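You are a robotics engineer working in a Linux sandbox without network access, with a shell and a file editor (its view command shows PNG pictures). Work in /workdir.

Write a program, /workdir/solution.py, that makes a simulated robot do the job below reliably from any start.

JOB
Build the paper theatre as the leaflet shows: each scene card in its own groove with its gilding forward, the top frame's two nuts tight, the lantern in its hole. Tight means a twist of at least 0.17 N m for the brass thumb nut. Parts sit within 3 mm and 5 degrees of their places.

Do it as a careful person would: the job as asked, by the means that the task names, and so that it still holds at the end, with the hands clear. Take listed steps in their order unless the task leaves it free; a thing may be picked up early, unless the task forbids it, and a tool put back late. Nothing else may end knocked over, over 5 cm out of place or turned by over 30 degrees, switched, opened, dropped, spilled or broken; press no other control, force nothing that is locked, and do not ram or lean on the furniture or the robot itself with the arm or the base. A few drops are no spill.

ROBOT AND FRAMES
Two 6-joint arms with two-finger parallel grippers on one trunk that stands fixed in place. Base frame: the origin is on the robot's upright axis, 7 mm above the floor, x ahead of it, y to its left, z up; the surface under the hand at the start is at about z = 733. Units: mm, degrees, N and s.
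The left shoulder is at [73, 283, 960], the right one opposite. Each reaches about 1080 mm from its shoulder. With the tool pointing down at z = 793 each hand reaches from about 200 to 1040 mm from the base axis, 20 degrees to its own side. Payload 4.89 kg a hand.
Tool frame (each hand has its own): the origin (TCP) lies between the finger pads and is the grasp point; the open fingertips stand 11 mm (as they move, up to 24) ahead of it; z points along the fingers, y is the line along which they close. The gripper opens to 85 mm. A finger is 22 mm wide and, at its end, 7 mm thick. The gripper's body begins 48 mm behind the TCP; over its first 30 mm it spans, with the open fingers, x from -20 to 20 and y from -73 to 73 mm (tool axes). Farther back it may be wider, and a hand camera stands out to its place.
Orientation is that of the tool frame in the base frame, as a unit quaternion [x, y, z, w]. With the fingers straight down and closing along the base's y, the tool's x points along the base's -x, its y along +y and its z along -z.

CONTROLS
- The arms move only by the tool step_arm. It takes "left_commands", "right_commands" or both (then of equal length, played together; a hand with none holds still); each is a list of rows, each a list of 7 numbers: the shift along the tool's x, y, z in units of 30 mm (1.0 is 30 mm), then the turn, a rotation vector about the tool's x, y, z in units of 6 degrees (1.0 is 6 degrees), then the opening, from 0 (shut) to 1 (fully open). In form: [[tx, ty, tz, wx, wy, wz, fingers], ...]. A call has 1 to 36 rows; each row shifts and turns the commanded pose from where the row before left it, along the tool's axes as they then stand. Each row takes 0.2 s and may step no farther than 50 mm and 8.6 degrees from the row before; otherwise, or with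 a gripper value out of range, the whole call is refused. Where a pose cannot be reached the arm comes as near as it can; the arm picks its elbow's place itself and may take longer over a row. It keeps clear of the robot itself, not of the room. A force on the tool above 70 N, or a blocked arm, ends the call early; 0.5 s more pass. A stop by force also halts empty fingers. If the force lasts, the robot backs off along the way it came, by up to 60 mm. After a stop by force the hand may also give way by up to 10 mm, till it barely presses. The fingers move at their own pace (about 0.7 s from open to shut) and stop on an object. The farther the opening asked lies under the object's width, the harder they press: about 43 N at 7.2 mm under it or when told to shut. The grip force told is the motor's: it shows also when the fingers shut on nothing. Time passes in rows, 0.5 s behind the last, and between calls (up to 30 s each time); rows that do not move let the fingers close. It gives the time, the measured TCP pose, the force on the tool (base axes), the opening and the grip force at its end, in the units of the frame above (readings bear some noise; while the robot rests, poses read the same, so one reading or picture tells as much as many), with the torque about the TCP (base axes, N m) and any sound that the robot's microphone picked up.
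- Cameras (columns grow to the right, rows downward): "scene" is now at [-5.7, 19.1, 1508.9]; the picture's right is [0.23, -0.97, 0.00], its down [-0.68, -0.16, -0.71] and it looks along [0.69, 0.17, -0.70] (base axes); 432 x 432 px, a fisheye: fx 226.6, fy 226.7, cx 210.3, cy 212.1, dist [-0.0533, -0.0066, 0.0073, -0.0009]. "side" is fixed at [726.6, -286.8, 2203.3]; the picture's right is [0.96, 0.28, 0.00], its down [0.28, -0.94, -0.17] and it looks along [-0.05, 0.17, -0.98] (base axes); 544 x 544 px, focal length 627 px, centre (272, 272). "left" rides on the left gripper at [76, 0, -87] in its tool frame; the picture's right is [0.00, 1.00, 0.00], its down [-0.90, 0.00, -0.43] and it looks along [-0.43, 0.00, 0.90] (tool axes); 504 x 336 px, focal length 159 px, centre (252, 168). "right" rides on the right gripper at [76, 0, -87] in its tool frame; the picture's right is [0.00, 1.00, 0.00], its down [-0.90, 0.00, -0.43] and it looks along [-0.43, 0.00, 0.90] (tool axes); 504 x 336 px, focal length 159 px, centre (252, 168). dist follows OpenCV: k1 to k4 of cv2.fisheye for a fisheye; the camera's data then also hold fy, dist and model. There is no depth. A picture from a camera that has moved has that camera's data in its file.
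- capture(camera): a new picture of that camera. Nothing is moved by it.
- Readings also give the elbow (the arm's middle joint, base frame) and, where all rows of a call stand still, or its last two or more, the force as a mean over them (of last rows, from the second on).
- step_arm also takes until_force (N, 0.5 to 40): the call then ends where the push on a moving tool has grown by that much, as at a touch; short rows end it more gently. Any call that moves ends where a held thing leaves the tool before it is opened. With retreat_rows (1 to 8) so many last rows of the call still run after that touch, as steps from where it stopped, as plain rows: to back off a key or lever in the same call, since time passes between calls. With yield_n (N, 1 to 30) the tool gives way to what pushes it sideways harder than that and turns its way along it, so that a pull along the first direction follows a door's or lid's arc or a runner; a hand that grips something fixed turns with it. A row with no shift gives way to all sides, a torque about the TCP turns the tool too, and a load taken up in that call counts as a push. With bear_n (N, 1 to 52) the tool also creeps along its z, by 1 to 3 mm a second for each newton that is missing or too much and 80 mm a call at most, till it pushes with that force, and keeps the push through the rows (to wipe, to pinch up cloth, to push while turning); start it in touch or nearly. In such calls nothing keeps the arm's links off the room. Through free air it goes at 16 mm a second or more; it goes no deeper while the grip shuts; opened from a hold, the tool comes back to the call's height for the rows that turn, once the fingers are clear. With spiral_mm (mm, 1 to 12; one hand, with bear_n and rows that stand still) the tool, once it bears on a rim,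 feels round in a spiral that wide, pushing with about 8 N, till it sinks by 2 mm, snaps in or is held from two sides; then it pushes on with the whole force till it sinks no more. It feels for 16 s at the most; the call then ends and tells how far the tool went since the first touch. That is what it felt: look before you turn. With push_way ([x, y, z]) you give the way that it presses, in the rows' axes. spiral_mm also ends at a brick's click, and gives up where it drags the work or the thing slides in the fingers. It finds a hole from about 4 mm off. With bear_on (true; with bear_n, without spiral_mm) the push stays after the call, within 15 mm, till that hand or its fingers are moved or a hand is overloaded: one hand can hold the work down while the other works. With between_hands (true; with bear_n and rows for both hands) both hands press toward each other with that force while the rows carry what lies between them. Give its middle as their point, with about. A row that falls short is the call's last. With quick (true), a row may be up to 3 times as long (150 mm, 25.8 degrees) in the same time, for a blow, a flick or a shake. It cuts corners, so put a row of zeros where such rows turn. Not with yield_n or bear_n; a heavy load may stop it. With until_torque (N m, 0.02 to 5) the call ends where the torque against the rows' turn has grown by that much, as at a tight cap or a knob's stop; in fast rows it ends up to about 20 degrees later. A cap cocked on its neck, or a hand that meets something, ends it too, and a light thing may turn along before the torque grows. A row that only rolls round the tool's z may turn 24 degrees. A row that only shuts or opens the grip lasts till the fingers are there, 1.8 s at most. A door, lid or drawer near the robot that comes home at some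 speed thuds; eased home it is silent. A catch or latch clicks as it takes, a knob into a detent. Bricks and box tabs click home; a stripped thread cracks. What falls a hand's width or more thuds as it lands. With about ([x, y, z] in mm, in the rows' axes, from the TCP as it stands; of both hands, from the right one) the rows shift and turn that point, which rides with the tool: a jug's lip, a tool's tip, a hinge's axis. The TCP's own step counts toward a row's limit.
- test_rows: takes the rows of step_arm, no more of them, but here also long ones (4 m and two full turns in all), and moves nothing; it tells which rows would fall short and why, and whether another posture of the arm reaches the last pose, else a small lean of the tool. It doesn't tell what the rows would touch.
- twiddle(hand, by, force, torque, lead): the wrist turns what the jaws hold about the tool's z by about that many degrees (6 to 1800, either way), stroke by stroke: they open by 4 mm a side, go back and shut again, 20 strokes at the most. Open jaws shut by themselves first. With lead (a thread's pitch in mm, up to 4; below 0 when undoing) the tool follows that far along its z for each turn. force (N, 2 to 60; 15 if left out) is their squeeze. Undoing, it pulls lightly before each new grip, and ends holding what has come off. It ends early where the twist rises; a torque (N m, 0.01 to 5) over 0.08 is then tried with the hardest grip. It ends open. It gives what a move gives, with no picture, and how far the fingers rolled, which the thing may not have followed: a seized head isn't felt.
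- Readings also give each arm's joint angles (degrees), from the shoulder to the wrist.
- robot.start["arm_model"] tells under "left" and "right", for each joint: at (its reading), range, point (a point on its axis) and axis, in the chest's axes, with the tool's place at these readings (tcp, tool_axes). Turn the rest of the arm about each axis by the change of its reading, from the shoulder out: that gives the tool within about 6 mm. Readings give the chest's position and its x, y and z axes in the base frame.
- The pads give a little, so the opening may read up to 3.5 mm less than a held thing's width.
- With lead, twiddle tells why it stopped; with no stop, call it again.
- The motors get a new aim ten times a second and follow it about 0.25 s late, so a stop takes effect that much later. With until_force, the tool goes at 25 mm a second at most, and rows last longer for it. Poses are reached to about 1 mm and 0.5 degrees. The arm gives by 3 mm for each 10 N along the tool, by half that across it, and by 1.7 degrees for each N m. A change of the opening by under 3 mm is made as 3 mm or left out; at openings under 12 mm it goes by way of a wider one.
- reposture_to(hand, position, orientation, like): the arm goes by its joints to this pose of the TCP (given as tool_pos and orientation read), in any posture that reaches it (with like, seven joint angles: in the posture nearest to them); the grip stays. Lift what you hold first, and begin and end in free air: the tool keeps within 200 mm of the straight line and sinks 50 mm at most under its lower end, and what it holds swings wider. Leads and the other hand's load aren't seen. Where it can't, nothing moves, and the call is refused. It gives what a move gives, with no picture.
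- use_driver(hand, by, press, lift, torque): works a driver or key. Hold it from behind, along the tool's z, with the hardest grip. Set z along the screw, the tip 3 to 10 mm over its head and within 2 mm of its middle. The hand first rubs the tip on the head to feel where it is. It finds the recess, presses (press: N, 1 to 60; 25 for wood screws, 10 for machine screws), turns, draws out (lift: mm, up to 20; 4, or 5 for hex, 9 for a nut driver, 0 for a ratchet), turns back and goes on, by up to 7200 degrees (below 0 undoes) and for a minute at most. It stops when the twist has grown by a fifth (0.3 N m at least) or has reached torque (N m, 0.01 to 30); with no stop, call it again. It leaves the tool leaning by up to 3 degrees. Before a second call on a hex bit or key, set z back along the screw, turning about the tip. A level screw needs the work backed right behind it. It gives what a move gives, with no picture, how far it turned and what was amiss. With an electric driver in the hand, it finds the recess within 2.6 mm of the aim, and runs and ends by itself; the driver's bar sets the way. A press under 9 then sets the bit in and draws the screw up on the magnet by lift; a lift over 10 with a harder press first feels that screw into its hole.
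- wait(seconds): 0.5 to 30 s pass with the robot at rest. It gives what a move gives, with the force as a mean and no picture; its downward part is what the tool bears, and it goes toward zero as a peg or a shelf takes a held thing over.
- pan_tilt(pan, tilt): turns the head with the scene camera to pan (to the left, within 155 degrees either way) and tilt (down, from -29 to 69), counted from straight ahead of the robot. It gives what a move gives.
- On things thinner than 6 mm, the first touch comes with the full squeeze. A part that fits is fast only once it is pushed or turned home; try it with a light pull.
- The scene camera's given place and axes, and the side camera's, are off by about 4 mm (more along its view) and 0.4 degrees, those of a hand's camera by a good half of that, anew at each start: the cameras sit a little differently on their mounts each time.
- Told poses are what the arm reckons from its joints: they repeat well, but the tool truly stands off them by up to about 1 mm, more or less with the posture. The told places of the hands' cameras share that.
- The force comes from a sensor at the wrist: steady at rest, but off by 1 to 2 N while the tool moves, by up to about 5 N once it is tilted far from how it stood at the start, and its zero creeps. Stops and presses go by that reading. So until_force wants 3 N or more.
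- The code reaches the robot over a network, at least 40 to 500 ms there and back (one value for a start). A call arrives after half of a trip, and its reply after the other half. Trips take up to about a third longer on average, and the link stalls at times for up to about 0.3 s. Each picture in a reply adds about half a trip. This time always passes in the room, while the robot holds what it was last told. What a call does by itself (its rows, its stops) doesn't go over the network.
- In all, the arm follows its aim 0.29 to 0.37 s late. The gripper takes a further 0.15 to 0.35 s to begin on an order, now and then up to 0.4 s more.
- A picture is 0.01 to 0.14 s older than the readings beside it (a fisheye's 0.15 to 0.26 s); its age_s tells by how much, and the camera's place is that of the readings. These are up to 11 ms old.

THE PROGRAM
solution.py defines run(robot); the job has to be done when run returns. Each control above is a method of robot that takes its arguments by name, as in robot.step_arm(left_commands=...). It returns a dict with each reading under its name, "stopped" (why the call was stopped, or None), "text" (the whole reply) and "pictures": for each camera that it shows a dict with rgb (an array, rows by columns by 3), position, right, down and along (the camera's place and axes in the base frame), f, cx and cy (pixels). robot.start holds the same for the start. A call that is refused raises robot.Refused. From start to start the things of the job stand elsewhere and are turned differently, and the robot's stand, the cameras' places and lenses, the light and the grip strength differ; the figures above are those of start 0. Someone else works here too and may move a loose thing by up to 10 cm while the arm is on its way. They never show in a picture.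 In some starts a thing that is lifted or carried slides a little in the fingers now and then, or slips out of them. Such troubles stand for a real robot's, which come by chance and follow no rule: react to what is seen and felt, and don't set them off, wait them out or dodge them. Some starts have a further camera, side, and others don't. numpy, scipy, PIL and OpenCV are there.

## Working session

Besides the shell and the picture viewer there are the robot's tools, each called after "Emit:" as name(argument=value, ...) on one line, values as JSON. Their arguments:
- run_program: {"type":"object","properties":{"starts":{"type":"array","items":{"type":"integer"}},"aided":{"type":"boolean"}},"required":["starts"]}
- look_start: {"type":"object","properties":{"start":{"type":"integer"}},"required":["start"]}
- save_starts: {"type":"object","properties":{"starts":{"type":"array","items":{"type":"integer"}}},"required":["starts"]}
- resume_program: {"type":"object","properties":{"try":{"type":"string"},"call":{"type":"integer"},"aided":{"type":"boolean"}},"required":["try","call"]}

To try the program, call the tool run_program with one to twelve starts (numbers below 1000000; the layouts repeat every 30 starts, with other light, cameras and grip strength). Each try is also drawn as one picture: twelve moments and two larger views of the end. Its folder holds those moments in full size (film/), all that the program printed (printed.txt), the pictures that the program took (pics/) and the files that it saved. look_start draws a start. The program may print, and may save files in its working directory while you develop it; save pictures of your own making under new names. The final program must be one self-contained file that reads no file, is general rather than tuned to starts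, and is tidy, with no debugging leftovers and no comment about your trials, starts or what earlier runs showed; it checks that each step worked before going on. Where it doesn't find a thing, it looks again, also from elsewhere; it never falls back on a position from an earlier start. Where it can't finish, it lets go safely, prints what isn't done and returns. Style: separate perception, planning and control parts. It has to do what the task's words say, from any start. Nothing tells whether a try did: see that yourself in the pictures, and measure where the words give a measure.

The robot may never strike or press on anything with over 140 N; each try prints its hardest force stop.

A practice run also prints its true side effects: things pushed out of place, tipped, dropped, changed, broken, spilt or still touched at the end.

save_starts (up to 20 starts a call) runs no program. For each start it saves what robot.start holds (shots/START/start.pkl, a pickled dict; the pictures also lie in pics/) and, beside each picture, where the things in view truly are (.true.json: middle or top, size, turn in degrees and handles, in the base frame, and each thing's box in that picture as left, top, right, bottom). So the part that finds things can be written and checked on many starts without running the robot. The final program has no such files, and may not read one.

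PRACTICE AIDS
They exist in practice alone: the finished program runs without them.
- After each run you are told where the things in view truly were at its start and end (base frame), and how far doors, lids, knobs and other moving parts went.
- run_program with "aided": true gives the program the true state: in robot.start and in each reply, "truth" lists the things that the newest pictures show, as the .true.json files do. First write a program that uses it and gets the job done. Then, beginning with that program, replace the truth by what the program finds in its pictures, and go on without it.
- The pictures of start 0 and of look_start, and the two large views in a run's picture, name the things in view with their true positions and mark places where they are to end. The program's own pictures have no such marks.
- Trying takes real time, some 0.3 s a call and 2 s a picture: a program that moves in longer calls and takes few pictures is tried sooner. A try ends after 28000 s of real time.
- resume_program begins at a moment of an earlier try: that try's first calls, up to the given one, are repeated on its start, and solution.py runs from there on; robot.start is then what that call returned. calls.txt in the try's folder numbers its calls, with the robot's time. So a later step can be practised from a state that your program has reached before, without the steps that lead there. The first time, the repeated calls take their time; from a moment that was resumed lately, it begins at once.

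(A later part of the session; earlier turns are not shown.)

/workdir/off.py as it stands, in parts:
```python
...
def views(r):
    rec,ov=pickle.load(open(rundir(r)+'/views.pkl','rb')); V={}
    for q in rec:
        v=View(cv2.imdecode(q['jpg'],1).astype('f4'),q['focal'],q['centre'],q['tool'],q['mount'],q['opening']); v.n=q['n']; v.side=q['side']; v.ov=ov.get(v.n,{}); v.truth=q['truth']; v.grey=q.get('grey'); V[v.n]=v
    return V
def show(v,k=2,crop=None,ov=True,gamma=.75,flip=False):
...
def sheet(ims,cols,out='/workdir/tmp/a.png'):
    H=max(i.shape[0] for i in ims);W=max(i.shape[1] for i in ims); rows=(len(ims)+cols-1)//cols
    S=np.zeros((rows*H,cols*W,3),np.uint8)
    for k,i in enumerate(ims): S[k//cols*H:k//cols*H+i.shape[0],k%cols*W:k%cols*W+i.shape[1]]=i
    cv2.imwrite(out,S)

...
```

Emit:
run_program(starts=[21,22,23,24,25,26,27,28,29,30,31,32], aided=true)

```text
start 21: the program ran to its end; ended at 1526 s after 468 calls; force stops 0; side effects: none; picture: runs/028_start21/film.png
truly, at the start (base frame, mm): grooved wall middle [813.0, 105.0, 795.0], turned 175.0 degrees; grooved wall middle [734.0, -360.0, 795.0], turned 175.0 degrees; sky scene card middle [685.0, -356.0, 790.0], turned -95.0 degrees; hill scene card middle [726.0, 113.0, 790.0], turned -95.0 degrees; town scene card middle [646.0, 119.0, 790.0], turned -95.0 degrees; forest scene card middle [646.0, -352.0, 790.0], turned -95.0 degrees; fence scene card middle [765.0, 109.0, 790.0], turned -95.0 degrees; curtain scene card middle [608.0, -349.0, 790.0], turned -95.0 degrees; arch scene card middle [685.0, 116.0, 790.0], turned -95.0 degrees; top frame middle [840.0, -475.0, 747.0], turned -92.0 degrees; toy street lantern middle [666.0, -475.0, 781.0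], turned -95.0 degrees; brass thumb nut middle [670.0, 277.0, 749.0], turned 128.0 degrees; brass thumb nut middle [940.0, 198.0, 749.0], turned 23.0 degrees; theatre plinth middle [756.0, -126.0, 806.0], turned -95.0 degrees
truly, at the end (base frame, mm): grooved wall middle [778.0, -58.0, 800.0], turned -95.0 degrees; grooved wall middle [767.0, -196.0, 800.0], turned 85.0 degrees; sky scene card middle [820.0, -131.0, 803.0], turned -95.0 degrees; hill scene card middle [804.0, -130.0, 803.0], turned -95.0 degrees; town scene card middle [788.0, -129.0, 803.0], turned -95.0 degrees; forest scene card middle [772.0, -126.0, 803.0], turned -95.0 degrees; fence scene card middle [756.0, -125.0, 803.0], turned -95.0 degrees; curtain scene card middle [740.0, -125.0, 803.0], turned -95.0 degrees; arch scene card middle [725.0, -124.0, 803.0], turned -95.0 degrees; top frame middle [771.0, -126.0, 853.0], turned 85.0 degrees; toy street lantern middle [689.0, -78.0, 787.0], turned -95.0 degrees; brass thumb nut middle [779.0, -39.0, 864.0], turned 86.0 degrees; brass thumb nut middle [765.0, -215.0, 864.0], turned -37.0 degrees
The theatre is built.

start 22: the program ran to its end; ended at 1370 s after 445 calls; force stops 0; side effects: none; picture: runs/028_start22/film.png
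truly, at the start (base frame, mm): grooved wall middle [715.0, 111.0, 784.0], turned 174.0 degrees; grooved wall middle [622.0, -351.0, 784.0], turned 174.0 degrees; sky scene card middle [574.0, -345.0, 779.0], turned -96.0 degrees; hill scene card middle [628.0, 121.0, 779.0], turned -96.0 degrees; town scene card middle [548.0, 130.0, 779.0], turned -96.0 degrees; forest scene card middle [535.0, -341.0, 779.0], turned -96.0 degrees; fence scene card middle [666.0, 117.0, 779.0], turned -96.0 degrees; curtain scene card middle [496.0, -337.0, 779.0], turned -96.0 degrees; arch scene card middle [587.0, 126.0, 779.0], turned -96.0 degrees; top frame middle [736.0, -415.0, 736.0], turned -95.0 degrees; toy street lantern middle [551.0, -464.0, 770.0], turned -96.0 degrees; brass thumb nut middle [528.0, -44.0, 738.0], turned -147.0 degrees; brass thumb nut middle [853.0, 46.0, 738.0], turned 99.0 degrees; theatre plinth middle [651.0, -118.0, 795.0], turned -96.0 degrees; leaflet middle [972.0, -278.0, 864.0], turned -98.0 degrees
truly, at the end (base frame, mm): grooved wall middle [675.0, -50.0, 789.0], turned -96.0 degrees; grooved wall middle [659.0, -188.0, 789.0], turned 83.0 degrees; sky scene card middle [714.0, -126.0, 792.0], turned -97.0 degrees; hill scene card middle [698.0, -124.0, 792.0], turned -97.0 degrees; town scene card middle [682.0, -121.0, 792.0], turned -97.0 degrees; forest scene card middle [666.0, -118.0, 792.0], turned -97.0 degrees; fence scene card middle [651.0, -117.0, 792.0], turned -97.0 degrees; curtain scene card middle [635.0, -114.0, 792.0], turned -97.0 degrees; arch scene card middle [619.0, -114.0, 792.0], turned -97.0 degrees; top frame middle [667.0, -118.0, 842.0], turned -97.0 degrees; toy street lantern middle [585.0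, -67.0, 776.0], turned 23.0 degrees; brass thumb nut middle [656.0, -206.0, 853.0], turned 161.0 degrees; brass thumb nut middle [676.0, -31.0, 853.0], turned 61.0 degrees
The theatre is built.

start 23: the program ran to its end; ended at 406 s after 206 calls; force stops 0; side effects: pt forest is still touched; picture: runs/028_start23/film.png
truly, at the start (base frame, mm): grooved wall middle [661.0, 94.0, 799.0], turned 174.0 degrees; grooved wall middle [573.0, -370.0, 799.0], turned 174.0 degrees; sky scene card middle [524.0, -365.0, 794.0], turned -96.0 degrees; hill scene card middle [574.0, 103.0, 794.0], turned -96.0 degrees; town scene card middle [494.0, 111.0, 794.0], turned -96.0 degrees; forest scene card middle [485.0, -361.0, 794.0], turned -96.0 degrees; fence scene card middle [612.0, 99.0, 794.0], turned -96.0 degrees; curtain scene card middle [447.0, -357.0, 794.0], turned -96.0 degrees; arch scene card middle [533.0, 107.0, 794.0], turned -96.0 degrees; top frame middle [698.0, -366.0, 751.0], turned -98.0 degrees; toy street lantern middle [503.0, -483.0, 785.0], turned -96.0 degrees; brass thumb nut middle [459.0, -61.0, 753.0], turned 131.0 degrees; brass thumb nut middle [499.0, 310.0, 753.0], turned 11.0 degrees; theatre plinth middle [599.0, -136.0, 810.0], turned -96.0 degrees; leaflet middle [898.0, -243.0, 879.0], turned -97.0 degrees
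truly, at the end (base frame, mm): grooved wall middle [623.0, -66.0, 804.0], turned -96.0 degrees; grooved wall middle [570.0, -255.0, 810.0], turned 144.0 degrees; sky scene card middle [618.0, -153.0, 771.0], turned -139.0 degrees; hill scene card middle [593.0, -152.0, 770.0], turned -131.0 degrees; town scene card middle [553.0, -145.0, 766.0], turned -117.0 degrees; forest scene card middle [394.0, -521.0, 1008.0], turned 1.0 degrees; fence scene card middle [612.0, 99.0, 794.0], turned -96.0 degrees; curtain scene card middle [447.0, -357.0, 794.0], turned -96.0 degrees; arch scene card middle [533.0, 107.0, 794.0], turned -96.0 degrees; top frame middle [698.0, -366.0, 751.0], turned -98.0 degrees; toy street lantern middle [503.0, -483.0, 785.0], turned -96.0 degrees; brass thumb nut middle [459.0, -61.0, 753.0], turned 131.0 degrees; brass thumb nut middle [499.0, 310.0, 753.0], turned 11.0 degrees
Stopped at the forest card: the right hand did not get where it should: out of reach.
Not done: the forest card, the fence card, the curtain card, the arch card, the top frame, the right nut, the left nut, tightening the nuts, the lantern.

start 24: the program ran to its end; ended at 1491 s after 496 calls; force stops 0; side effects: none; picture: runs/028_start24/film.png
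truly, at the start (base frame, mm): grooved wall middle [742.0, 206.0, 783.0], turned -177.0 degrees; grooved wall middle [730.0, -265.0, 783.0], turned -177.0 degrees; sky scene card middle [681.0, -268.0, 778.0], turned -87.0 degrees; hill scene card middle [655.0, 201.0, 778.0], turned -87.0 degrees; town scene card middle [575.0, 196.0, 778.0], turned -87.0 degrees; forest scene card middle [642.0, -271.0, 778.0], turned -87.0 degrees; fence scene card middle [693.0, 203.0, 778.0], turned -87.0 degrees; curtain scene card middle [604.0, -273.0, 778.0], turned -87.0 degrees; arch scene card middle [614.0, 199.0, 778.0], turned -87.0 degrees; top frame middle [838.0, -283.0, 734.0], turned -90.0 degrees; toy street lantern middle [679.0, -389.0, 769.0], turned -87.0 degrees; brass thumb nut middle [545.0, -26.0, 737.0], turned 130.0 degrees; brass thumb nut middle [811.0, 295.0, 737.0], turned 151.0 degrees; theatre plinth middle [718.0, -31.0, 794.0], turned -87.0 degrees
truly, at the end (base frame, mm): grooved wall middle [731.0, 39.0, 788.0], turned -86.0 degrees; grooved wall middle [739.0, -98.0, 788.0], turned 94.0 degrees; sky scene card middle [782.0, -27.0, 791.0], turned -86.0 degrees; hill scene card middle [766.0, -28.0, 791.0], turned -86.0 degrees; town scene card middle [751.0, -29.0, 791.0], turned -86.0 degrees; forest scene card middle [735.0, -29.0, 791.0], turned -86.0 degrees; fence scene card middle [719.0, -31.0, 791.0], turned -86.0 degrees; curtain scene card middle [703.0, -32.0, 791.0], turned -86.0 degrees; arch scene card middle [687.0, -33.0, 791.0], turned -86.0 degrees; top frame middle [734.0, -30.0, 840.0], turned -87.0 degrees; toy street lantern middle [645.0, 6.0, 774.0], turned -86.0 degrees; brass thumb nut middle [740.0, -117.0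, 852.0], turned 110.0 degrees; brass thumb nut middle [729.0, 58.0, 852.0], turned 115.0 degrees
The theatre is built.

start 25: the program ran to its end; ended at 1277 s after 449 calls; force stops 0; side effects: none; picture: runs/028_start25/film.png
truly, at the start (base frame, mm): grooved wall middle [725.0, 130.0, 802.0], turned 179.0 degrees; grooved wall middle [674.0, -339.0, 802.0], turned 179.0 degrees; sky scene card middle [625.0, -338.0, 797.0], turned -91.0 degrees; hill scene card middle [637.0, 132.0, 797.0], turned -91.0 degrees; town scene card middle [557.0, 134.0, 797.0], turned -91.0 degrees; forest scene card middle [586.0, -337.0, 797.0], turned -91.0 degrees; fence scene card middle [676.0, 131.0, 797.0], turned -91.0 degrees; curtain scene card middle [547.0, -336.0, 797.0], turned -91.0 degrees; arch scene card middle [596.0, 133.0, 797.0], turned -91.0 degrees; top frame middle [825.0, -384.0, 754.0], turned -90.0 degrees; toy street lantern middle [613.0, -458.0, 788.0], turned -91.0 degrees; brass thumb nut middle [700.0, 349.0, 756.0], turned 170.0 degrees; brass thumb nut middle [561.0, 11.0, 756.0], turned 85.0 degrees; theatre plinth middle [682.0, -104.0, 813.0], turned -91.0 degrees
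truly, at the end (base frame, mm): grooved wall middle [701.0, -36.0, 807.0], turned -92.0 degrees; grooved wall middle [696.0, -174.0, 807.0], turned 88.0 degrees; sky scene card middle [746.0, -107.0, 810.0], turned -92.0 degrees; hill scene card middle [730.0, -107.0, 810.0], turned -92.0 degrees; town scene card middle [714.0, -106.0, 810.0], turned -92.0 degrees; forest scene card middle [698.0, -105.0, 810.0], turned -92.0 degrees; fence scene card middle [683.0, -104.0, 810.0], turned -92.0 degrees; curtain scene card middle [666.0, -103.0, 810.0], turned -92.0 degrees; arch scene card middle [651.0, -104.0, 810.0], turned -92.0 degrees; top frame middle [698.0, -104.0, 860.0], turned 88.0 degrees; toy street lantern middle [612.0, -60.0, 794.0], turned -91.0 degrees; brass thumb nut middle [701.0, -17.0, 871.0], turned 125.0 degrees; brass thumb nut middle [695.0, -193.0, 871.0], turned 37.0 degrees
The theatre is built.

start 26: the program ran to its end; ended at 1404 s after 463 calls; force stops 0; side effects: none; picture: runs/028_start26/film.png
truly, at the start (base frame, mm): grooved wall middle [736.0, 304.0, 795.0], turned -174.0 degrees; grooved wall middle [749.0, -168.0, 795.0], turned -174.0 degrees; sky scene card middle [700.0, -174.0, 790.0], turned -84.0 degrees; hill scene card middle [649.0, 294.0, 790.0], turned -84.0 degrees; town scene card middle [569.0, 285.0, 790.0], turned -84.0 degrees; forest scene card middle [662.0, -178.0, 790.0], turned -84.0 degrees; fence scene card middle [687.0, 298.0, 790.0], turned -84.0 degrees; curtain scene card middle [623.0, -182.0, 790.0], turned -84.0 degrees; arch scene card middle [608.0, 289.0, 790.0], turned -84.0 degrees; top frame middle [935.0, -180.0, 746.0], turned 46.0 degrees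; toy street lantern middle [705.0, -294.0, 780.0], turned -84.0 degrees; brass thumb nut middle [818.0, 477.0, 749.0], turned -85.0 degrees; brass thumb nut middle [581.0, 396.0, 749.0], turned -65.0 degrees; theatre plinth middle [725.0, 66.0, 806.0], turned -84.0 degrees
truly, at the end (base frame, mm): grooved wall middle [734.0, 136.0, 800.0], turned -84.0 degrees; grooved wall middle [749.0, -1.0, 800.0], turned 96.0 degrees; sky scene card middle [788.0, 73.0, 803.0], turned -84.0 degrees; hill scene card middle [773.0, 70.0, 803.0], turned -84.0 degrees; town scene card middle [757.0, 69.0, 803.0], turned -84.0 degrees; forest scene card middle [741.0, 67.0, 803.0], turned -84.0 degrees; fence scene card middle [725.0, 66.0, 803.0], turned -84.0 degrees; curtain scene card middle [709.0, 64.0, 803.0], turned -84.0 degrees; arch scene card middle [694.0, 63.0, 803.0], turned -84.0 degrees; top frame middle [741.0, 68.0, 852.0], turned 96.0 degrees; toy street lantern middle [650.0, 100.0, 786.0], turned -84.0 degrees; brass thumb nut middle [732.0, 155.0, 864.0], turned -126.0 degrees; brass thumb nut middle [751.0, -20.0, 863.0], turned -25.0 degrees
The theatre is built.

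start 27: the program ran to its end; ended at 1383 s after 463 calls; force stops 0; side effects: none; picture: runs/028_start27/film.png
truly, at the start (base frame, mm): grooved wall middle [647.0, 193.0, 785.0], turned 180.0 degrees; grooved wall middle [606.0, -277.0, 785.0], turned 180.0 degrees; sky scene card middle [557.0, -277.0, 780.0], turned -90.0 degrees; hill scene card middle [559.0, 193.0, 780.0], turned -90.0 degrees; town scene card middle [479.0, 193.0, 780.0], turned -90.0 degrees; forest scene card middle [518.0, -277.0, 780.0], turned -90.0 degrees; fence scene card middle [598.0, 193.0, 780.0], turned -90.0 degrees; curtain scene card middle [480.0, -277.0, 780.0], turned -90.0 degrees; arch scene card middle [518.0, 193.0, 780.0], turned -90.0 degrees; top frame middle [719.0, -286.0, 736.0], turned 97.0 degrees; toy street lantern middle [548.0, -397.0, 770.0], turned -90.0 degrees; brass thumb nut middle [453.0, -35.0, 739.0], turned -127.0 degrees; brass thumb nut middle [593.0, 327.0, 739.0], turned 166.0 degrees; theatre plinth middle [609.0, -42.0, 796.0], turned -90.0 degrees
truly, at the end (base frame, mm): grooved wall middle [625.0, 27.0, 790.0], turned -90.0 degrees; grooved wall middle [625.0, -111.0, 790.0], turned 90.0 degrees; sky scene card middle [673.0, -42.0, 793.0], turned -90.0 degrees; hill scene card middle [657.0, -42.0, 793.0], turned -90.0 degrees; town scene card middle [641.0, -41.0, 793.0], turned -90.0 degrees; forest scene card middle [625.0, -41.0, 793.0], turned -90.0 degrees; fence scene card middle [609.0, -41.0, 793.0], turned -90.0 degrees; curtain scene card middle [593.0, -42.0, 793.0], turned -90.0 degrees; arch scene card middle [577.0, -41.0, 793.0], turned -90.0 degrees; top frame middle [625.0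, -43.0, 842.0], turned 90.0 degrees; toy street lantern middle [538.0, 0.0, 776.0], turned 30.0 degrees; brass thumb nut middle [625.0, -130.0, 854.0], turned -154.0 degrees; brass thumb nut middle [625.0, 46.0, 854.0], turned 125.0 degrees
The theatre is built.

start 28: the program ran to its end; ended at 1390 s after 480 calls; force stops 0; side effects: none; picture: runs/028_start28/film.png
truly, at the start (base frame, mm): grooved wall middle [775.0, 214.0, 788.0], turned -173.0 degrees; grooved wall middle [792.0, -258.0, 788.0], turned -173.0 degrees; sky scene card middle [743.0, -264.0, 783.0], turned -83.0 degrees; hill scene card middle [688.0, 203.0, 783.0], turned -83.0 degrees; town scene card middle [608.0, 194.0, 783.0], turned -83.0 degrees; forest scene card middle [704.0, -268.0, 783.0], turned -83.0 degrees; fence scene card middle [726.0, 208.0, 783.0], turned -83.0 degrees; curtain scene card middle [666.0, -273.0, 783.0], turned -83.0 degrees; arch scene card middle [647.0, 198.0, 783.0], turned -83.0 degrees; top frame middle [908.0, -417.0, 739.0], turned -179.0 degrees; toy street lantern middle [749.0, -384.0, 773.0], turned -83.0 degrees; brass thumb nut middle [616.0, 303.0, 742.0], turned -170.0 degrees; brass thumb nut middle [743.0, 415.0, 742.0], turned 164.0 degrees; theatre plinth middle [765.0, -24.0, 799.0], turned -83.0 degrees
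truly, at the end (base frame, mm): grooved wall middle [774.0, 47.0, 793.0], turned -83.0 degrees; grooved wall middle [791.0, -91.0, 793.0], turned 97.0 degrees; sky scene card middle [830.0, -16.0, 796.0], turned -83.0 degrees; hill scene card middle [814.0, -19.0, 796.0], turned -83.0 degrees; town scene card middle [798.0, -20.0, 796.0], turned -83.0 degrees; forest scene card middle [782.0, -21.0, 796.0], turned -83.0 degrees; fence scene card middle [766.0, -25.0, 796.0], turned -83.0 degrees; curtain scene card middle [750.0, -25.0, 796.0], turned -83.0 degrees; arch scene card middle [735.0, -27.0, 796.0], turned -83.0 degrees; top frame middle [782.0, -22.0, 845.0], turned 97.0 degrees; toy street lantern middle [690.0, 10.0, 779.0], turned -83.0 degrees; brass thumb nut middle [793.0, -109.0, 856.0], turned -157.0 degrees; brass thumb nut middle [771.0, 66.0, 857.0], turned 122.0 degrees
The theatre is built.

start 29: the program ran to its end; ended at 1467 s after 572 calls; force stops 0; side effects: pt lamp on the floor; picture: runs/028_start29/film.png
truly, at the start (base frame, mm): grooved wall middle [786.0, 111.0, 785.0], turned -178.0 degrees; grooved wall middle [761.0, -360.0, 785.0], turned -178.0 degrees; sky scene card middle [712.0, -361.0, 780.0], turned -88.0 degrees; hill scene card middle [698.0, 109.0, 780.0], turned -88.0 degrees; town scene card middle [619.0, 106.0, 780.0], turned -88.0 degrees; forest scene card middle [673.0, -362.0, 780.0], turned -88.0 degrees; fence scene card middle [737.0, 110.0, 780.0], turned -88.0 degrees; curtain scene card middle [635.0, -364.0, 780.0], turned -88.0 degrees; arch scene card middle [657.0, 107.0, 780.0], turned -88.0 degrees; top frame middle [960.0, -451.0, 736.0], turned -145.0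 degrees; toy street lantern middle [707.0, -481.0, 770.0], turned -88.0 degrees; brass thumb nut middle [764.0, 236.0, 739.0], turned 0.0 degrees; brass thumb nut middle [578.0, 63.0, 739.0], turned -48.0 degrees; theatre plinth middle [756.0, -125.0, 796.0], turned -88.0 degrees
truly, at the end (base frame, mm): grooved wall middle [770.0, -55.0, 790.0], turned -88.0 degrees; grooved wall middle [775.0, -193.0, 790.0], turned 92.0 degrees; sky scene card middle [820.0, -123.0, 793.0], turned -88.0 degrees; hill scene card middle [804.0, -124.0, 793.0], turned -88.0 degrees; town scene card middle [788.0, -123.0, 793.0], turned -88.0 degrees; forest scene card middle [772.0, -125.0, 793.0], turned -88.0 degrees; fence scene card middle [756.0, -126.0, 793.0], turned -88.0 degrees; curtain scene card middle [740.0, -125.0, 793.0], turned -88.0 degrees; arch scene card middle [724.0, -125.0, 793.0], turned -88.0 degrees; top frame middle [772.0, -123.0, 842.0], turned -88.0 degrees; toy street lantern middle [961.0, -756.0, -1.0], turned 70.0 degrees; brass thumb nut middle [769.0, -36.0, 854.0], turned -72.0 degrees; brass thumb nut middle [775.0, -212.0, 853.0], turned -80.0 degrees
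Stopped at the lantern: the part was not found.
Not done: the lantern.

start 30: the program ran to its end; ended at 1338 s after 450 calls; force stops 0; side effects: none; picture: runs/028_start30/film.png
truly, at the start (base frame, mm): grooved wall middle [695.0, 148.0, 786.0], turned -175.0 degrees; grooved wall middle [693.0, -324.0, 786.0], turned -175.0 degrees; sky scene card middle [644.0, -328.0, 781.0], turned -85.0 degrees; hill scene card middle [607.0, 140.0, 781.0], turned -85.0 degrees; town scene card middle [527.0, 134.0, 781.0], turned -85.0 degrees; forest scene card middle [605.0, -331.0, 781.0], turned -85.0 degrees; fence scene card middle [646.0, 144.0, 781.0], turned -85.0 degrees; curtain scene card middle [566.0, -334.0, 781.0], turned -85.0 degrees; arch scene card middle [566.0, 137.0, 781.0], turned -85.0 degrees; top frame middle [816.0, -374.0, 738.0], turned -96.0 degrees; toy street lantern middle [645.0, -448.0, 772.0], turned -85.0 degrees; brass thumb nut middle [752.0, 199.0, 740.0], turned 108.0 degrees; brass thumb nut middle [654.0, 334.0, 740.0], turned 66.0 degrees; theatre plinth middle [676.0, -90.0, 797.0], turned -85.0 degrees
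truly, at the end (base frame, mm): grooved wall middle [686.0, -19.0, 791.0], turned -85.0 degrees; grooved wall middle [697.0, -157.0, 791.0], turned 94.0 degrees; sky scene card middle [739.0, -85.0, 794.0], turned -86.0 degrees; hill scene card middle [723.0, -85.0, 794.0], turned -85.0 degrees; town scene card middle [707.0, -86.0, 794.0], turned -85.0 degrees; forest scene card middle [691.0, -87.0, 794.0], turned -85.0 degrees; fence scene card middle [675.0, -88.0, 794.0], turned -86.0 degrees; curtain scene card middle [660.0, -89.0, 794.0], turned -86.0 degrees; arch scene card middle [644.0, -92.0, 794.0], turned -86.0 degrees; top frame middle [692.0, -88.0, 844.0], turned 94.0 degrees; toy street lantern middle [602.0, -53.0, 778.0], turned -85.0 degrees; brass thumb nut middle [698.0, -176.0, 855.0], turned 52.0 degrees; brass thumb nut middle [684.0, 0.0, 855.0], turned 28.0 degrees
The theatre is built.

start 31: the program ran to its end; ended at 788 s after 352 calls; force stops 0; side effects: none; picture: runs/028_start31/film.png
truly, at the start (base frame, mm): grooved wall middle [729.0, 329.0, 784.0], turned -176.0 degrees; grooved wall middle [722.0, -142.0, 784.0], turned -176.0 degrees; sky scene card middle [673.0, -146.0, 779.0], turned -86.0 degrees; hill scene card middle [641.0, 323.0, 779.0], turned -86.0 degrees; town scene card middle [561.0, 318.0, 779.0], turned -86.0 degrees; forest scene card middle [634.0, -148.0, 779.0], turned -86.0 degrees; fence scene card middle [680.0, 326.0, 779.0], turned -86.0 degrees; curtain scene card middle [595.0, -151.0, 779.0], turned -86.0 degrees; arch scene card middle [600.0, 320.0, 779.0], turned -86.0 degrees; top frame middle [829.0, -150.0, 736.0], turned -86.0 degrees; toy street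 lantern middle [673.0, -266.0, 770.0], turned -86.0 degrees; brass thumb nut middle [616.0, 447.0, 738.0], turned -164.0 degrees; brass thumb nut middle [530.0, 419.0, 738.0], turned 72.0 degrees; theatre plinth middle [707.0, 92.0, 795.0], turned -86.0 degrees
truly, at the end (base frame, mm): grooved wall middle [719.0, 163.0, 789.0], turned -86.0 degrees; grooved wall middle [729.0, 25.0, 789.0], turned 94.0 degrees; sky scene card middle [771.0, 98.0, 792.0], turned -86.0 degrees; hill scene card middle [755.0, 97.0, 792.0], turned -86.0 degrees; town scene card middle [739.0, 95.0, 792.0], turned -86.0 degrees; forest scene card middle [724.0, 94.0, 792.0], turned -86.0 degrees; fence scene card middle [708.0, 92.0, 792.0], turned -86.0 degrees; curtain scene card middle [692.0, 91.0, 792.0], turned -86.0 degrees; arch scene card middle [676.0, 91.0, 792.0], turned -86.0 degrees; top frame middle [815.0, -146.0, 745.0], turned -74.0 degrees; toy street lantern middle [673.0, -266.0, 770.0], turned -86.0 degrees; brass thumb nut middle [616.0, 447.0, 738.0], turned -164.0 degrees; brass thumb nut middle [530.0, 419.0, 738.0], turned 72.0 degrees
Stopped at the top frame: the part cannot be reached.
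Not done: the top frame, the right nut, the left nut, tightening the nuts, the lantern.

start 32: the program ran to its end; ended at 665 s after 315 calls; force stops 0; side effects: none; picture: runs/028_start32/film.png
truly, at the start (base frame, mm): grooved wall middle [740.0, 140.0, 787.0], turned -176.0 degrees; grooved wall middle [731.0, -331.0, 787.0], turned -176.0 degrees; sky scene card middle [682.0, -334.0, 782.0], turned -86.0 degrees; hill scene card middle [653.0, 135.0, 782.0], turned -86.0 degrees; town scene card middle [573.0, 130.0, 782.0], turned -86.0 degrees; forest scene card middle [643.0, -337.0, 782.0], turned -86.0 degrees; fence scene card middle [691.0, 137.0, 782.0], turned -86.0 degrees; curtain scene card middle [604.0, -339.0, 782.0], turned -86.0 degrees; arch scene card middle [612.0, 132.0, 782.0], turned -86.0 degrees; top frame middle [871.0, -354.0, 738.0], turned -63.0 degrees; toy street lantern middle [680.0, -455.0, 772.0], turned -86.0 degrees; brass thumb nut middle [583.0, -76.0, 741.0], turned -114.0 degrees; brass thumb nut middle [531.0, 218.0, 741.0], turned 111.0 degrees; theatre plinth middle [718.0, -97.0, 798.0], turned -86.0 degrees; fibre paste jar lid middle [1093.0, 449.0, 796.0], turned -82.0 degrees
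truly, at the end (base frame, mm): grooved wall middle [729.0, -26.0, 792.0], turned -86.0 degrees; grooved wall middle [738.0, -164.0, 792.0], turned 94.0 degrees; sky scene card middle [781.0, -92.0, 795.0], turned -86.0 degrees; hill scene card middle [765.0, -94.0, 795.0], turned -86.0 degrees; town scene card middle [750.0, -95.0, 795.0], turned -86.0 degrees; forest scene card middle [734.0, -95.0, 795.0], turned -86.0 degrees; fence scene card middle [736.0, 142.0, 754.0], turned -86.0 degrees; curtain scene card middle [604.0, -339.0, 782.0], turned -86.0 degrees; arch scene card middle [612.0, 132.0, 782.0], turned -86.0 degrees; top frame middle [871.0, -354.0, 738.0], turned -63.0 degrees; toy street lantern middle [680.0, -455.0, 772.0], turned -86.0 degrees; brass thumb nut middle [583.0, -76.0, 741.0], turned -114.0 degrees; brass thumb nut middle [531.0, 218.0, 741.0], turned 111.0 degrees
Stopped at the fence card: the part could not be put in.
Not done: the fence card, the curtain card, the arch card, the top frame, the right nut, the left nut, tightening the nuts, the lantern.
```

```bash
cd /workdir; python3 sm.py 028; grep -B1 SLIPPED runs/028*/log.txt | grep "#" | sed 's/log.txt//; s/F=.*G=[0-9.]*//; s/the held thing left the tool//' | cut -c1-170
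```

```text
028_start21 [wall 1@23 p1 h2 ] [wall -1@62 p2 h1 EVENT#71] | lantern@439 [] cpu 34.63
028_start22 [card sky@72 p2 h1 EVENT#79] | lantern@420 [] cpu 27.42
028_start23 [card forest@170 p1 h1 inhand?184] | card forest@170 ["TROUBLE ('the right hand did not get where it should: out of reach',) ['check_seated:1384', '_ft2:1614', 'feel_top:1372', 'move:1091']"] cpu 18.58
028_start24 [card hill@105 p1 h2 ] [card forest@175 p2 h1 EVENT#185] | lantern@465 [] cpu 25.06
028_start25  | lantern@418 [] cpu 24.57
028_start26  | lantern@435 [] cpu 25.56
028_start27 [frame@267 p1 h2 ] | lantern@438 [] cpu 24.68
028_start28 [wall -1@50 p1 h2 ] [lantern@452 p1 h1 inhand?464] | lantern@452 [] cpu 27.16
028_start29 [wall 1@23 p1 h2 ] [wall -1@65 p1 h2 ] [card hill@129 p2 h1 EVENT#140] [card fence@230 p1 h1 gone233] [frame@316 p2 h1 EVENT#327] [nut 1@391 p2 h1 ] [lantern@506 p1 h0 EVENT#515 EVENT#516] | lantern@506 ["TROUBLE ('the part was not found',) ['g:1586', 'fit_lantern:1458', 'fit:1418', 'locate:1252']"] cpu 32.52
028_start30  | lantern@419 [] cpu 24.45
028_start31 [frame@259 p8 h0 EVENT#271 gone286 gone296 gone306 gone316 gone326 gone336 noplan] | frame@259 ["TROUBLE ('the part cannot be reached',) ['g:1586', 'fit_frame:1449', 'fit:1425', 'bring_nearer:1325']"] cpu 43.17
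028_start32 [card fence@175 p8 h0 EVENT#184 gone213 gone232 gone247 gone261 gone279 gone293 gone309] | card fence@175 ["TROUBLE ('the part could not be put in',) ['run:1517', 'g:1586', 'fit_card:1445', 'fit:1433']"] cpu 28.58
runs/028_start21/-#71 t=173.7 right step_arm n=17  p=[ 732.3 -388.2  886.3] w=0.0  stopped in row 7 (right hand):  
runs/028_start22/-#79 t=176.5 right step_arm n=16  p=[ 571.2 -359.7  865. ] w=0.0  stopped in row 6 (right hand):  
runs/028_start24/-#185 t=409.6 right step_arm n=16  p=[ 641.7 -255.9  860.7] w=0.0  stopped in row 5 (right hand):  
runs/028_start29/-#140 t=270.1 right step_arm n=17  p=[699.   93.8 889.2] w=0.0  stopped in row 10 (right hand):  
runs/028_start29/-#327 t=657.7 right step_arm n=23  p=[ 885.4 -284.6  919.2] w=0.0  stopped in row 12 (right hand):  heard: thud
runs/028_start29/-#515 t=1388.2 right step_arm n=16  p=[ 696.7 -369.   953.4] w=0.0  stopped in row 8 (right hand):  heard: thud
runs/028_start31/-#271 t=602.4 right step_arm n=31  p=[ 854.3 -111.5  919.7] w=0.0  stopped in row 9 (right hand):  heard: thud
runs/028_start32/-#184 t=401.0 left step_arm n=16  p=[690.  152.7 894. ] w=0.0  stopped in row 10 (left hand):  
```

```bash
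cd /workdir && sed -n '/fit_card.*forest/,$p' runs/028_start23/log.txt | sed 's/step_arm //; s/stopped in row//' | cut -c1-190; cat > tmp/q.py <<'E'
from off import *
V=views('028_start23'); ks=[k for k in V if k>=170]; print(ks)
W=views('028_start31'); ws=[k for k in W if 271<=k<=290]; print(ws)
X=views('028_start32'); xs=[k for k in X if 184<=k<=200]; print(xs)
Y=views('027_start20')
sheet([show(V[k],1.2) for k in ks[:3]]+[show(W[k],1.2,ov=False) for k in ws[:2]]+[show(Y[452],1.2,ov=False)]+[show(X[k],1.2,ov=False) for k in xs[:2]]+[show(Y[454],1.2,ov=False)],3)
E
./py tmp/q.py
```

```text
STATE 170 ('fit_card', 'forest')
#171 t=338.8 right n=5  p=[ 630.4 -138.9  902.7] w=85.0 F=[ 0.  -0.4 -0.7] M=[ 0.05  0.02 -0.02] G=0.1  
#172 t=342.7 right n=16  p=[ 594.8 -134.9  952.9] w=85.0 F=[ 0.  -0.1 -0.9] M=[0.03 0.03 0.01] G=0.0  
#174 t=344.4 right n=4  p=[ 637.6 -109.9  921.8] w=85.0 F=[-0.2  0.  -0.2] M=[-0.02 -0.03  0.01] G=0.2  
   spot Card [173, 175] [611.08  99.98] 222; [531.07 107.58] 120; [ 488.81 -326.55] 76; [ 454.78 -315.27] 43;
PLAN forest [ -89.66 -201.49   73.45    0.02   -1.14   -0.2 ] right grasp [-0.   15.   12.51] pick -96.13 put -89.84 lean 0.0 -0.54
#176 t=348.0 right n=5  p=[ 637.6 -110.   922. ] w=22.2 F=[-0.2 -0.3 -0.3] M=[ 0.04 -0.03  0.01] G=0.1  
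#177 t=351.9 right n=16  p=[ 490.9 -312.2  894.4] w=22.2 F=[-0.3 -0.1 -0.2] M=[ 0.01 -0.03  0.01] G=0.0  
   fit Card views=[178] x=[-0.25  0.   -0.   -0.    0.05 -0.16] sd=[0.15 0.6  0.7  0.2  0.5  0.21] sup=0.71 n=51
TAKE
#179 t=353.1 right n=2  p=[ 489.8 -311.9  868.1] w=22.2 F=[ 0.1 -0.9  0.2] M=[0.12 0.03 0.  ] G=0.1  
#180 t=355.4 right n=8 {'until_force': 5} p=[ 490.5 -311.3  849.2] w=22.2 F=[0.  0.  0.1] M=[0.02 0.02 0.  ] G=0.0  
#181 t=357.7 right n=5  p=[ 490.5 -311.2  849.2] w=2.7 F=[0.1 0.1 0.3] M=[0.01 0.02 0.03] G=19.6  
#182 t=361.8 right n=17  p=[ 490.1 -311.3  939.1] w=2.7 F=[ 0.1  0.2 -0.8] M=[-0.02  0.05  0.01] G=19.4  
#183 t=364.7 right n=11  p=[ 614.1 -146.4  999.4] w=2.7 F=[ 0.4 -0.9 -0.2] M=[0.14 0.06 0.  ] G=19.7  
   fit Card views=[184] x=[-0.    0.    0.56  0.   -0.56  0.  ] sd=[0.8  0.   2.95 0.   3.97 0.  ] sup=0.31 n=19
   fit Card views=[184] x=[-0.    0.01  0.85  0.   -0.83 -0.01] sd=[0.8  0.18 2.92 0.3  3.96 0.27] sup=0.34 n=21
   fit Card views=[184] x=[-0.    0.    0.56  0.   -0.56  0.  ] sd=[0.8  0.   2.95 0.   3.97 0.  ] sup=0.31 n=19
   fit Card views=[184] x=[-0.    0.01  0.85  0.   -0.83 -0.01] sd=[0.8  0.18 2.92 0.3  3.96 0.27] sup=0.34 n=21
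INHAND Card 184 None TRUE card off [-34.14  -0.14  -1.53] tilt 0 est 
   fit Group views=[184] x=[-0.16 -1.08 -0.43  0.02  0.02  0.22] sd=[0.12 0.12 0.35 0.05 0.05 0.08] sup=0.92 n=388
#185 t=367.1 right n=7  p=[ 615.5 -123.3  962.3] w=2.7 F=[0.  1.3 0.9] M=[-0.08  0.02  0.  ] G=19.4  
   fit Group views=[186] x=[ 0.26  0.08  1.61  0.03  0.01 -0.15] sd=[0.14 0.13 0.49 0.05 0.05 0.09] sup=0.78 n=230
LINEUP [ 616.36 -123.03  862.94]
#187 t=368.8 right n=4  p=[ 616.5 -121.3  960.8] w=2.7 F=[0.4 1.9 3.1] M=[-0.05  0.03  0.01] G=19.4  
#188 t=370.2 right n=4  p=[ 616.5 -123.6  958.5] w=2.7 F=[0.5 3.3 3.4] M=[-0.21  0.09  0.01] G=19.6  
#189 t=371.7 right n=4  p=[ 616.3 -123.5  958.5] w=2.7 F=[0.4 1.  3. ] M=[-0.14  0.06  0.04] G=19.1  
#190 t=373.2 right n=4  p=[ 616.2 -123.4  958.4] w=2.7 F=[0.3 0.7 2.2] M=[-0.06  0.06  0.01] G=19.6  
#191 t=374.7 right n=4  p=[ 616.  -123.5  958.3] w=2.7 F=[-0.3 -0.1 -0.5] M=[ 0.03 -0.04  0.01] G=19.6  
#192 t=376.2 right n=4  p=[ 617.1 -122.6  959.2] w=2.7 F=[ 0.2 -0.3 -0.7] M=[0.06 0.05 0.01] G=19.5  
#193 t=377.7 right n=16 {'until_force': 4} p=[ 616.6 -122.   957.5] w=2.7 F=[-0.1 -0.4  0.5] M=[ 0.   -0.02  0.02] G=19.5  4 (right hand): TOUCH 
#194 t=379.4 right n=5 {'bear_n': 5} p=[ 617.  -121.7  955.6] w=2.7 F=[0.6 3.2 3.9] M=[-0.11  0.05  0.02] G=19.4  
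#195 t=382.4 right n=12 {'until_force': 4} p=[ 617.4 -121.7  946.5] w=2.7 F=[-0.4 -0.1 -0.7] M=[ 0.02 -0.03  0.03] G=19.7  12 (right hand): TOUCH 
#196 t=384.1 right n=5 {'bear_n': 5} p=[ 617.2 -121.8  943.4] w=2.7 F=[0.4 2.9 3.7] M=[0.01 0.04 0.01] G=19.5  
#197 t=387.6 right n=18 {'until_force': 6} p=[ 617.5 -122.1  893.4] w=3.1 F=[0.3 0.1 0.1] M=[-0.05  0.    0.04] G=19.2  15 (right hand): TOUCH 
#198 t=389.3 right n=5 {'bear_n': 5} p=[ 616.5 -122.2  888.6] w=3.1 F=[1.6 2.5 2.6] M=[-0.12  0.01  0.17] G=19.6  
#199 t=391.0 right n=5 {'until_force': 6} p=[ 617.1 -121.   871.9] w=3.1 F=[1.  5.2 2.3] M=[-0.07 -0.03  0.09] G=19.5  
#200 t=392.9 right n=6 {'until_force': 4} p=[ 617.1 -120.9  868.6] w=3.1 F=[0.7 3.3 1.1] M=[-0.07  0.    0.08] G=19.4  6 (right hand): TOUCH 
#201 t=394.6 right n=5 {'bear_n': 5} p=[ 617.2 -120.9  868.1] w=3.1 F=[1.1 6.9 3.9] M=[-0.3   0.04  0.07] G=19.6  
#202 t=397.2 right n=5  p=[ 616.9 -120.7  868.3] w=12.5 F=[-1.7  0.5  0.7] M=[-0.04  0.01  0.01] G=0.1  
#203 t=398.9 right n=5  p=[ 616.4 -123.2  895.2] w=12.9 F=[-0.2 -0.5 -0.9] M=[ 0.08  0.01 -0.01] G=0.2  
#204 t=400.9 right n=5  p=[ 616.4 -123.2  895.2] w=2.7 F=[-0.2 -0.2 -0.5] M=[ 0.03  0.   -0.01] G=19.0  
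#205 t=402.2 right n=3  p=[ 615.8 -136.1  895.8] w=2.7 F=[-0.5  4.2 10.1] M=[ 0.23  0.04 -0.01] G=19.4  
TROUBLE ('the right hand did not get where it should: out of reach',) ['check_seated:1384', '_ft2:1614', 'feel_top:1372', 'move:1091']
#206 t=406.1 right n=16  p=[ 429.4 -520.  1062.9] w=2.7 F=[-0.5  0.2 -0.5] M=[-0.03 -0.02  0.03] G=19.5  
cpu 18.58
[173, 175, 178, 184, 186]
[274, 276, 279, 281, 283, 286, 289]
[187, 189, 192, 194, 197, 199]
```

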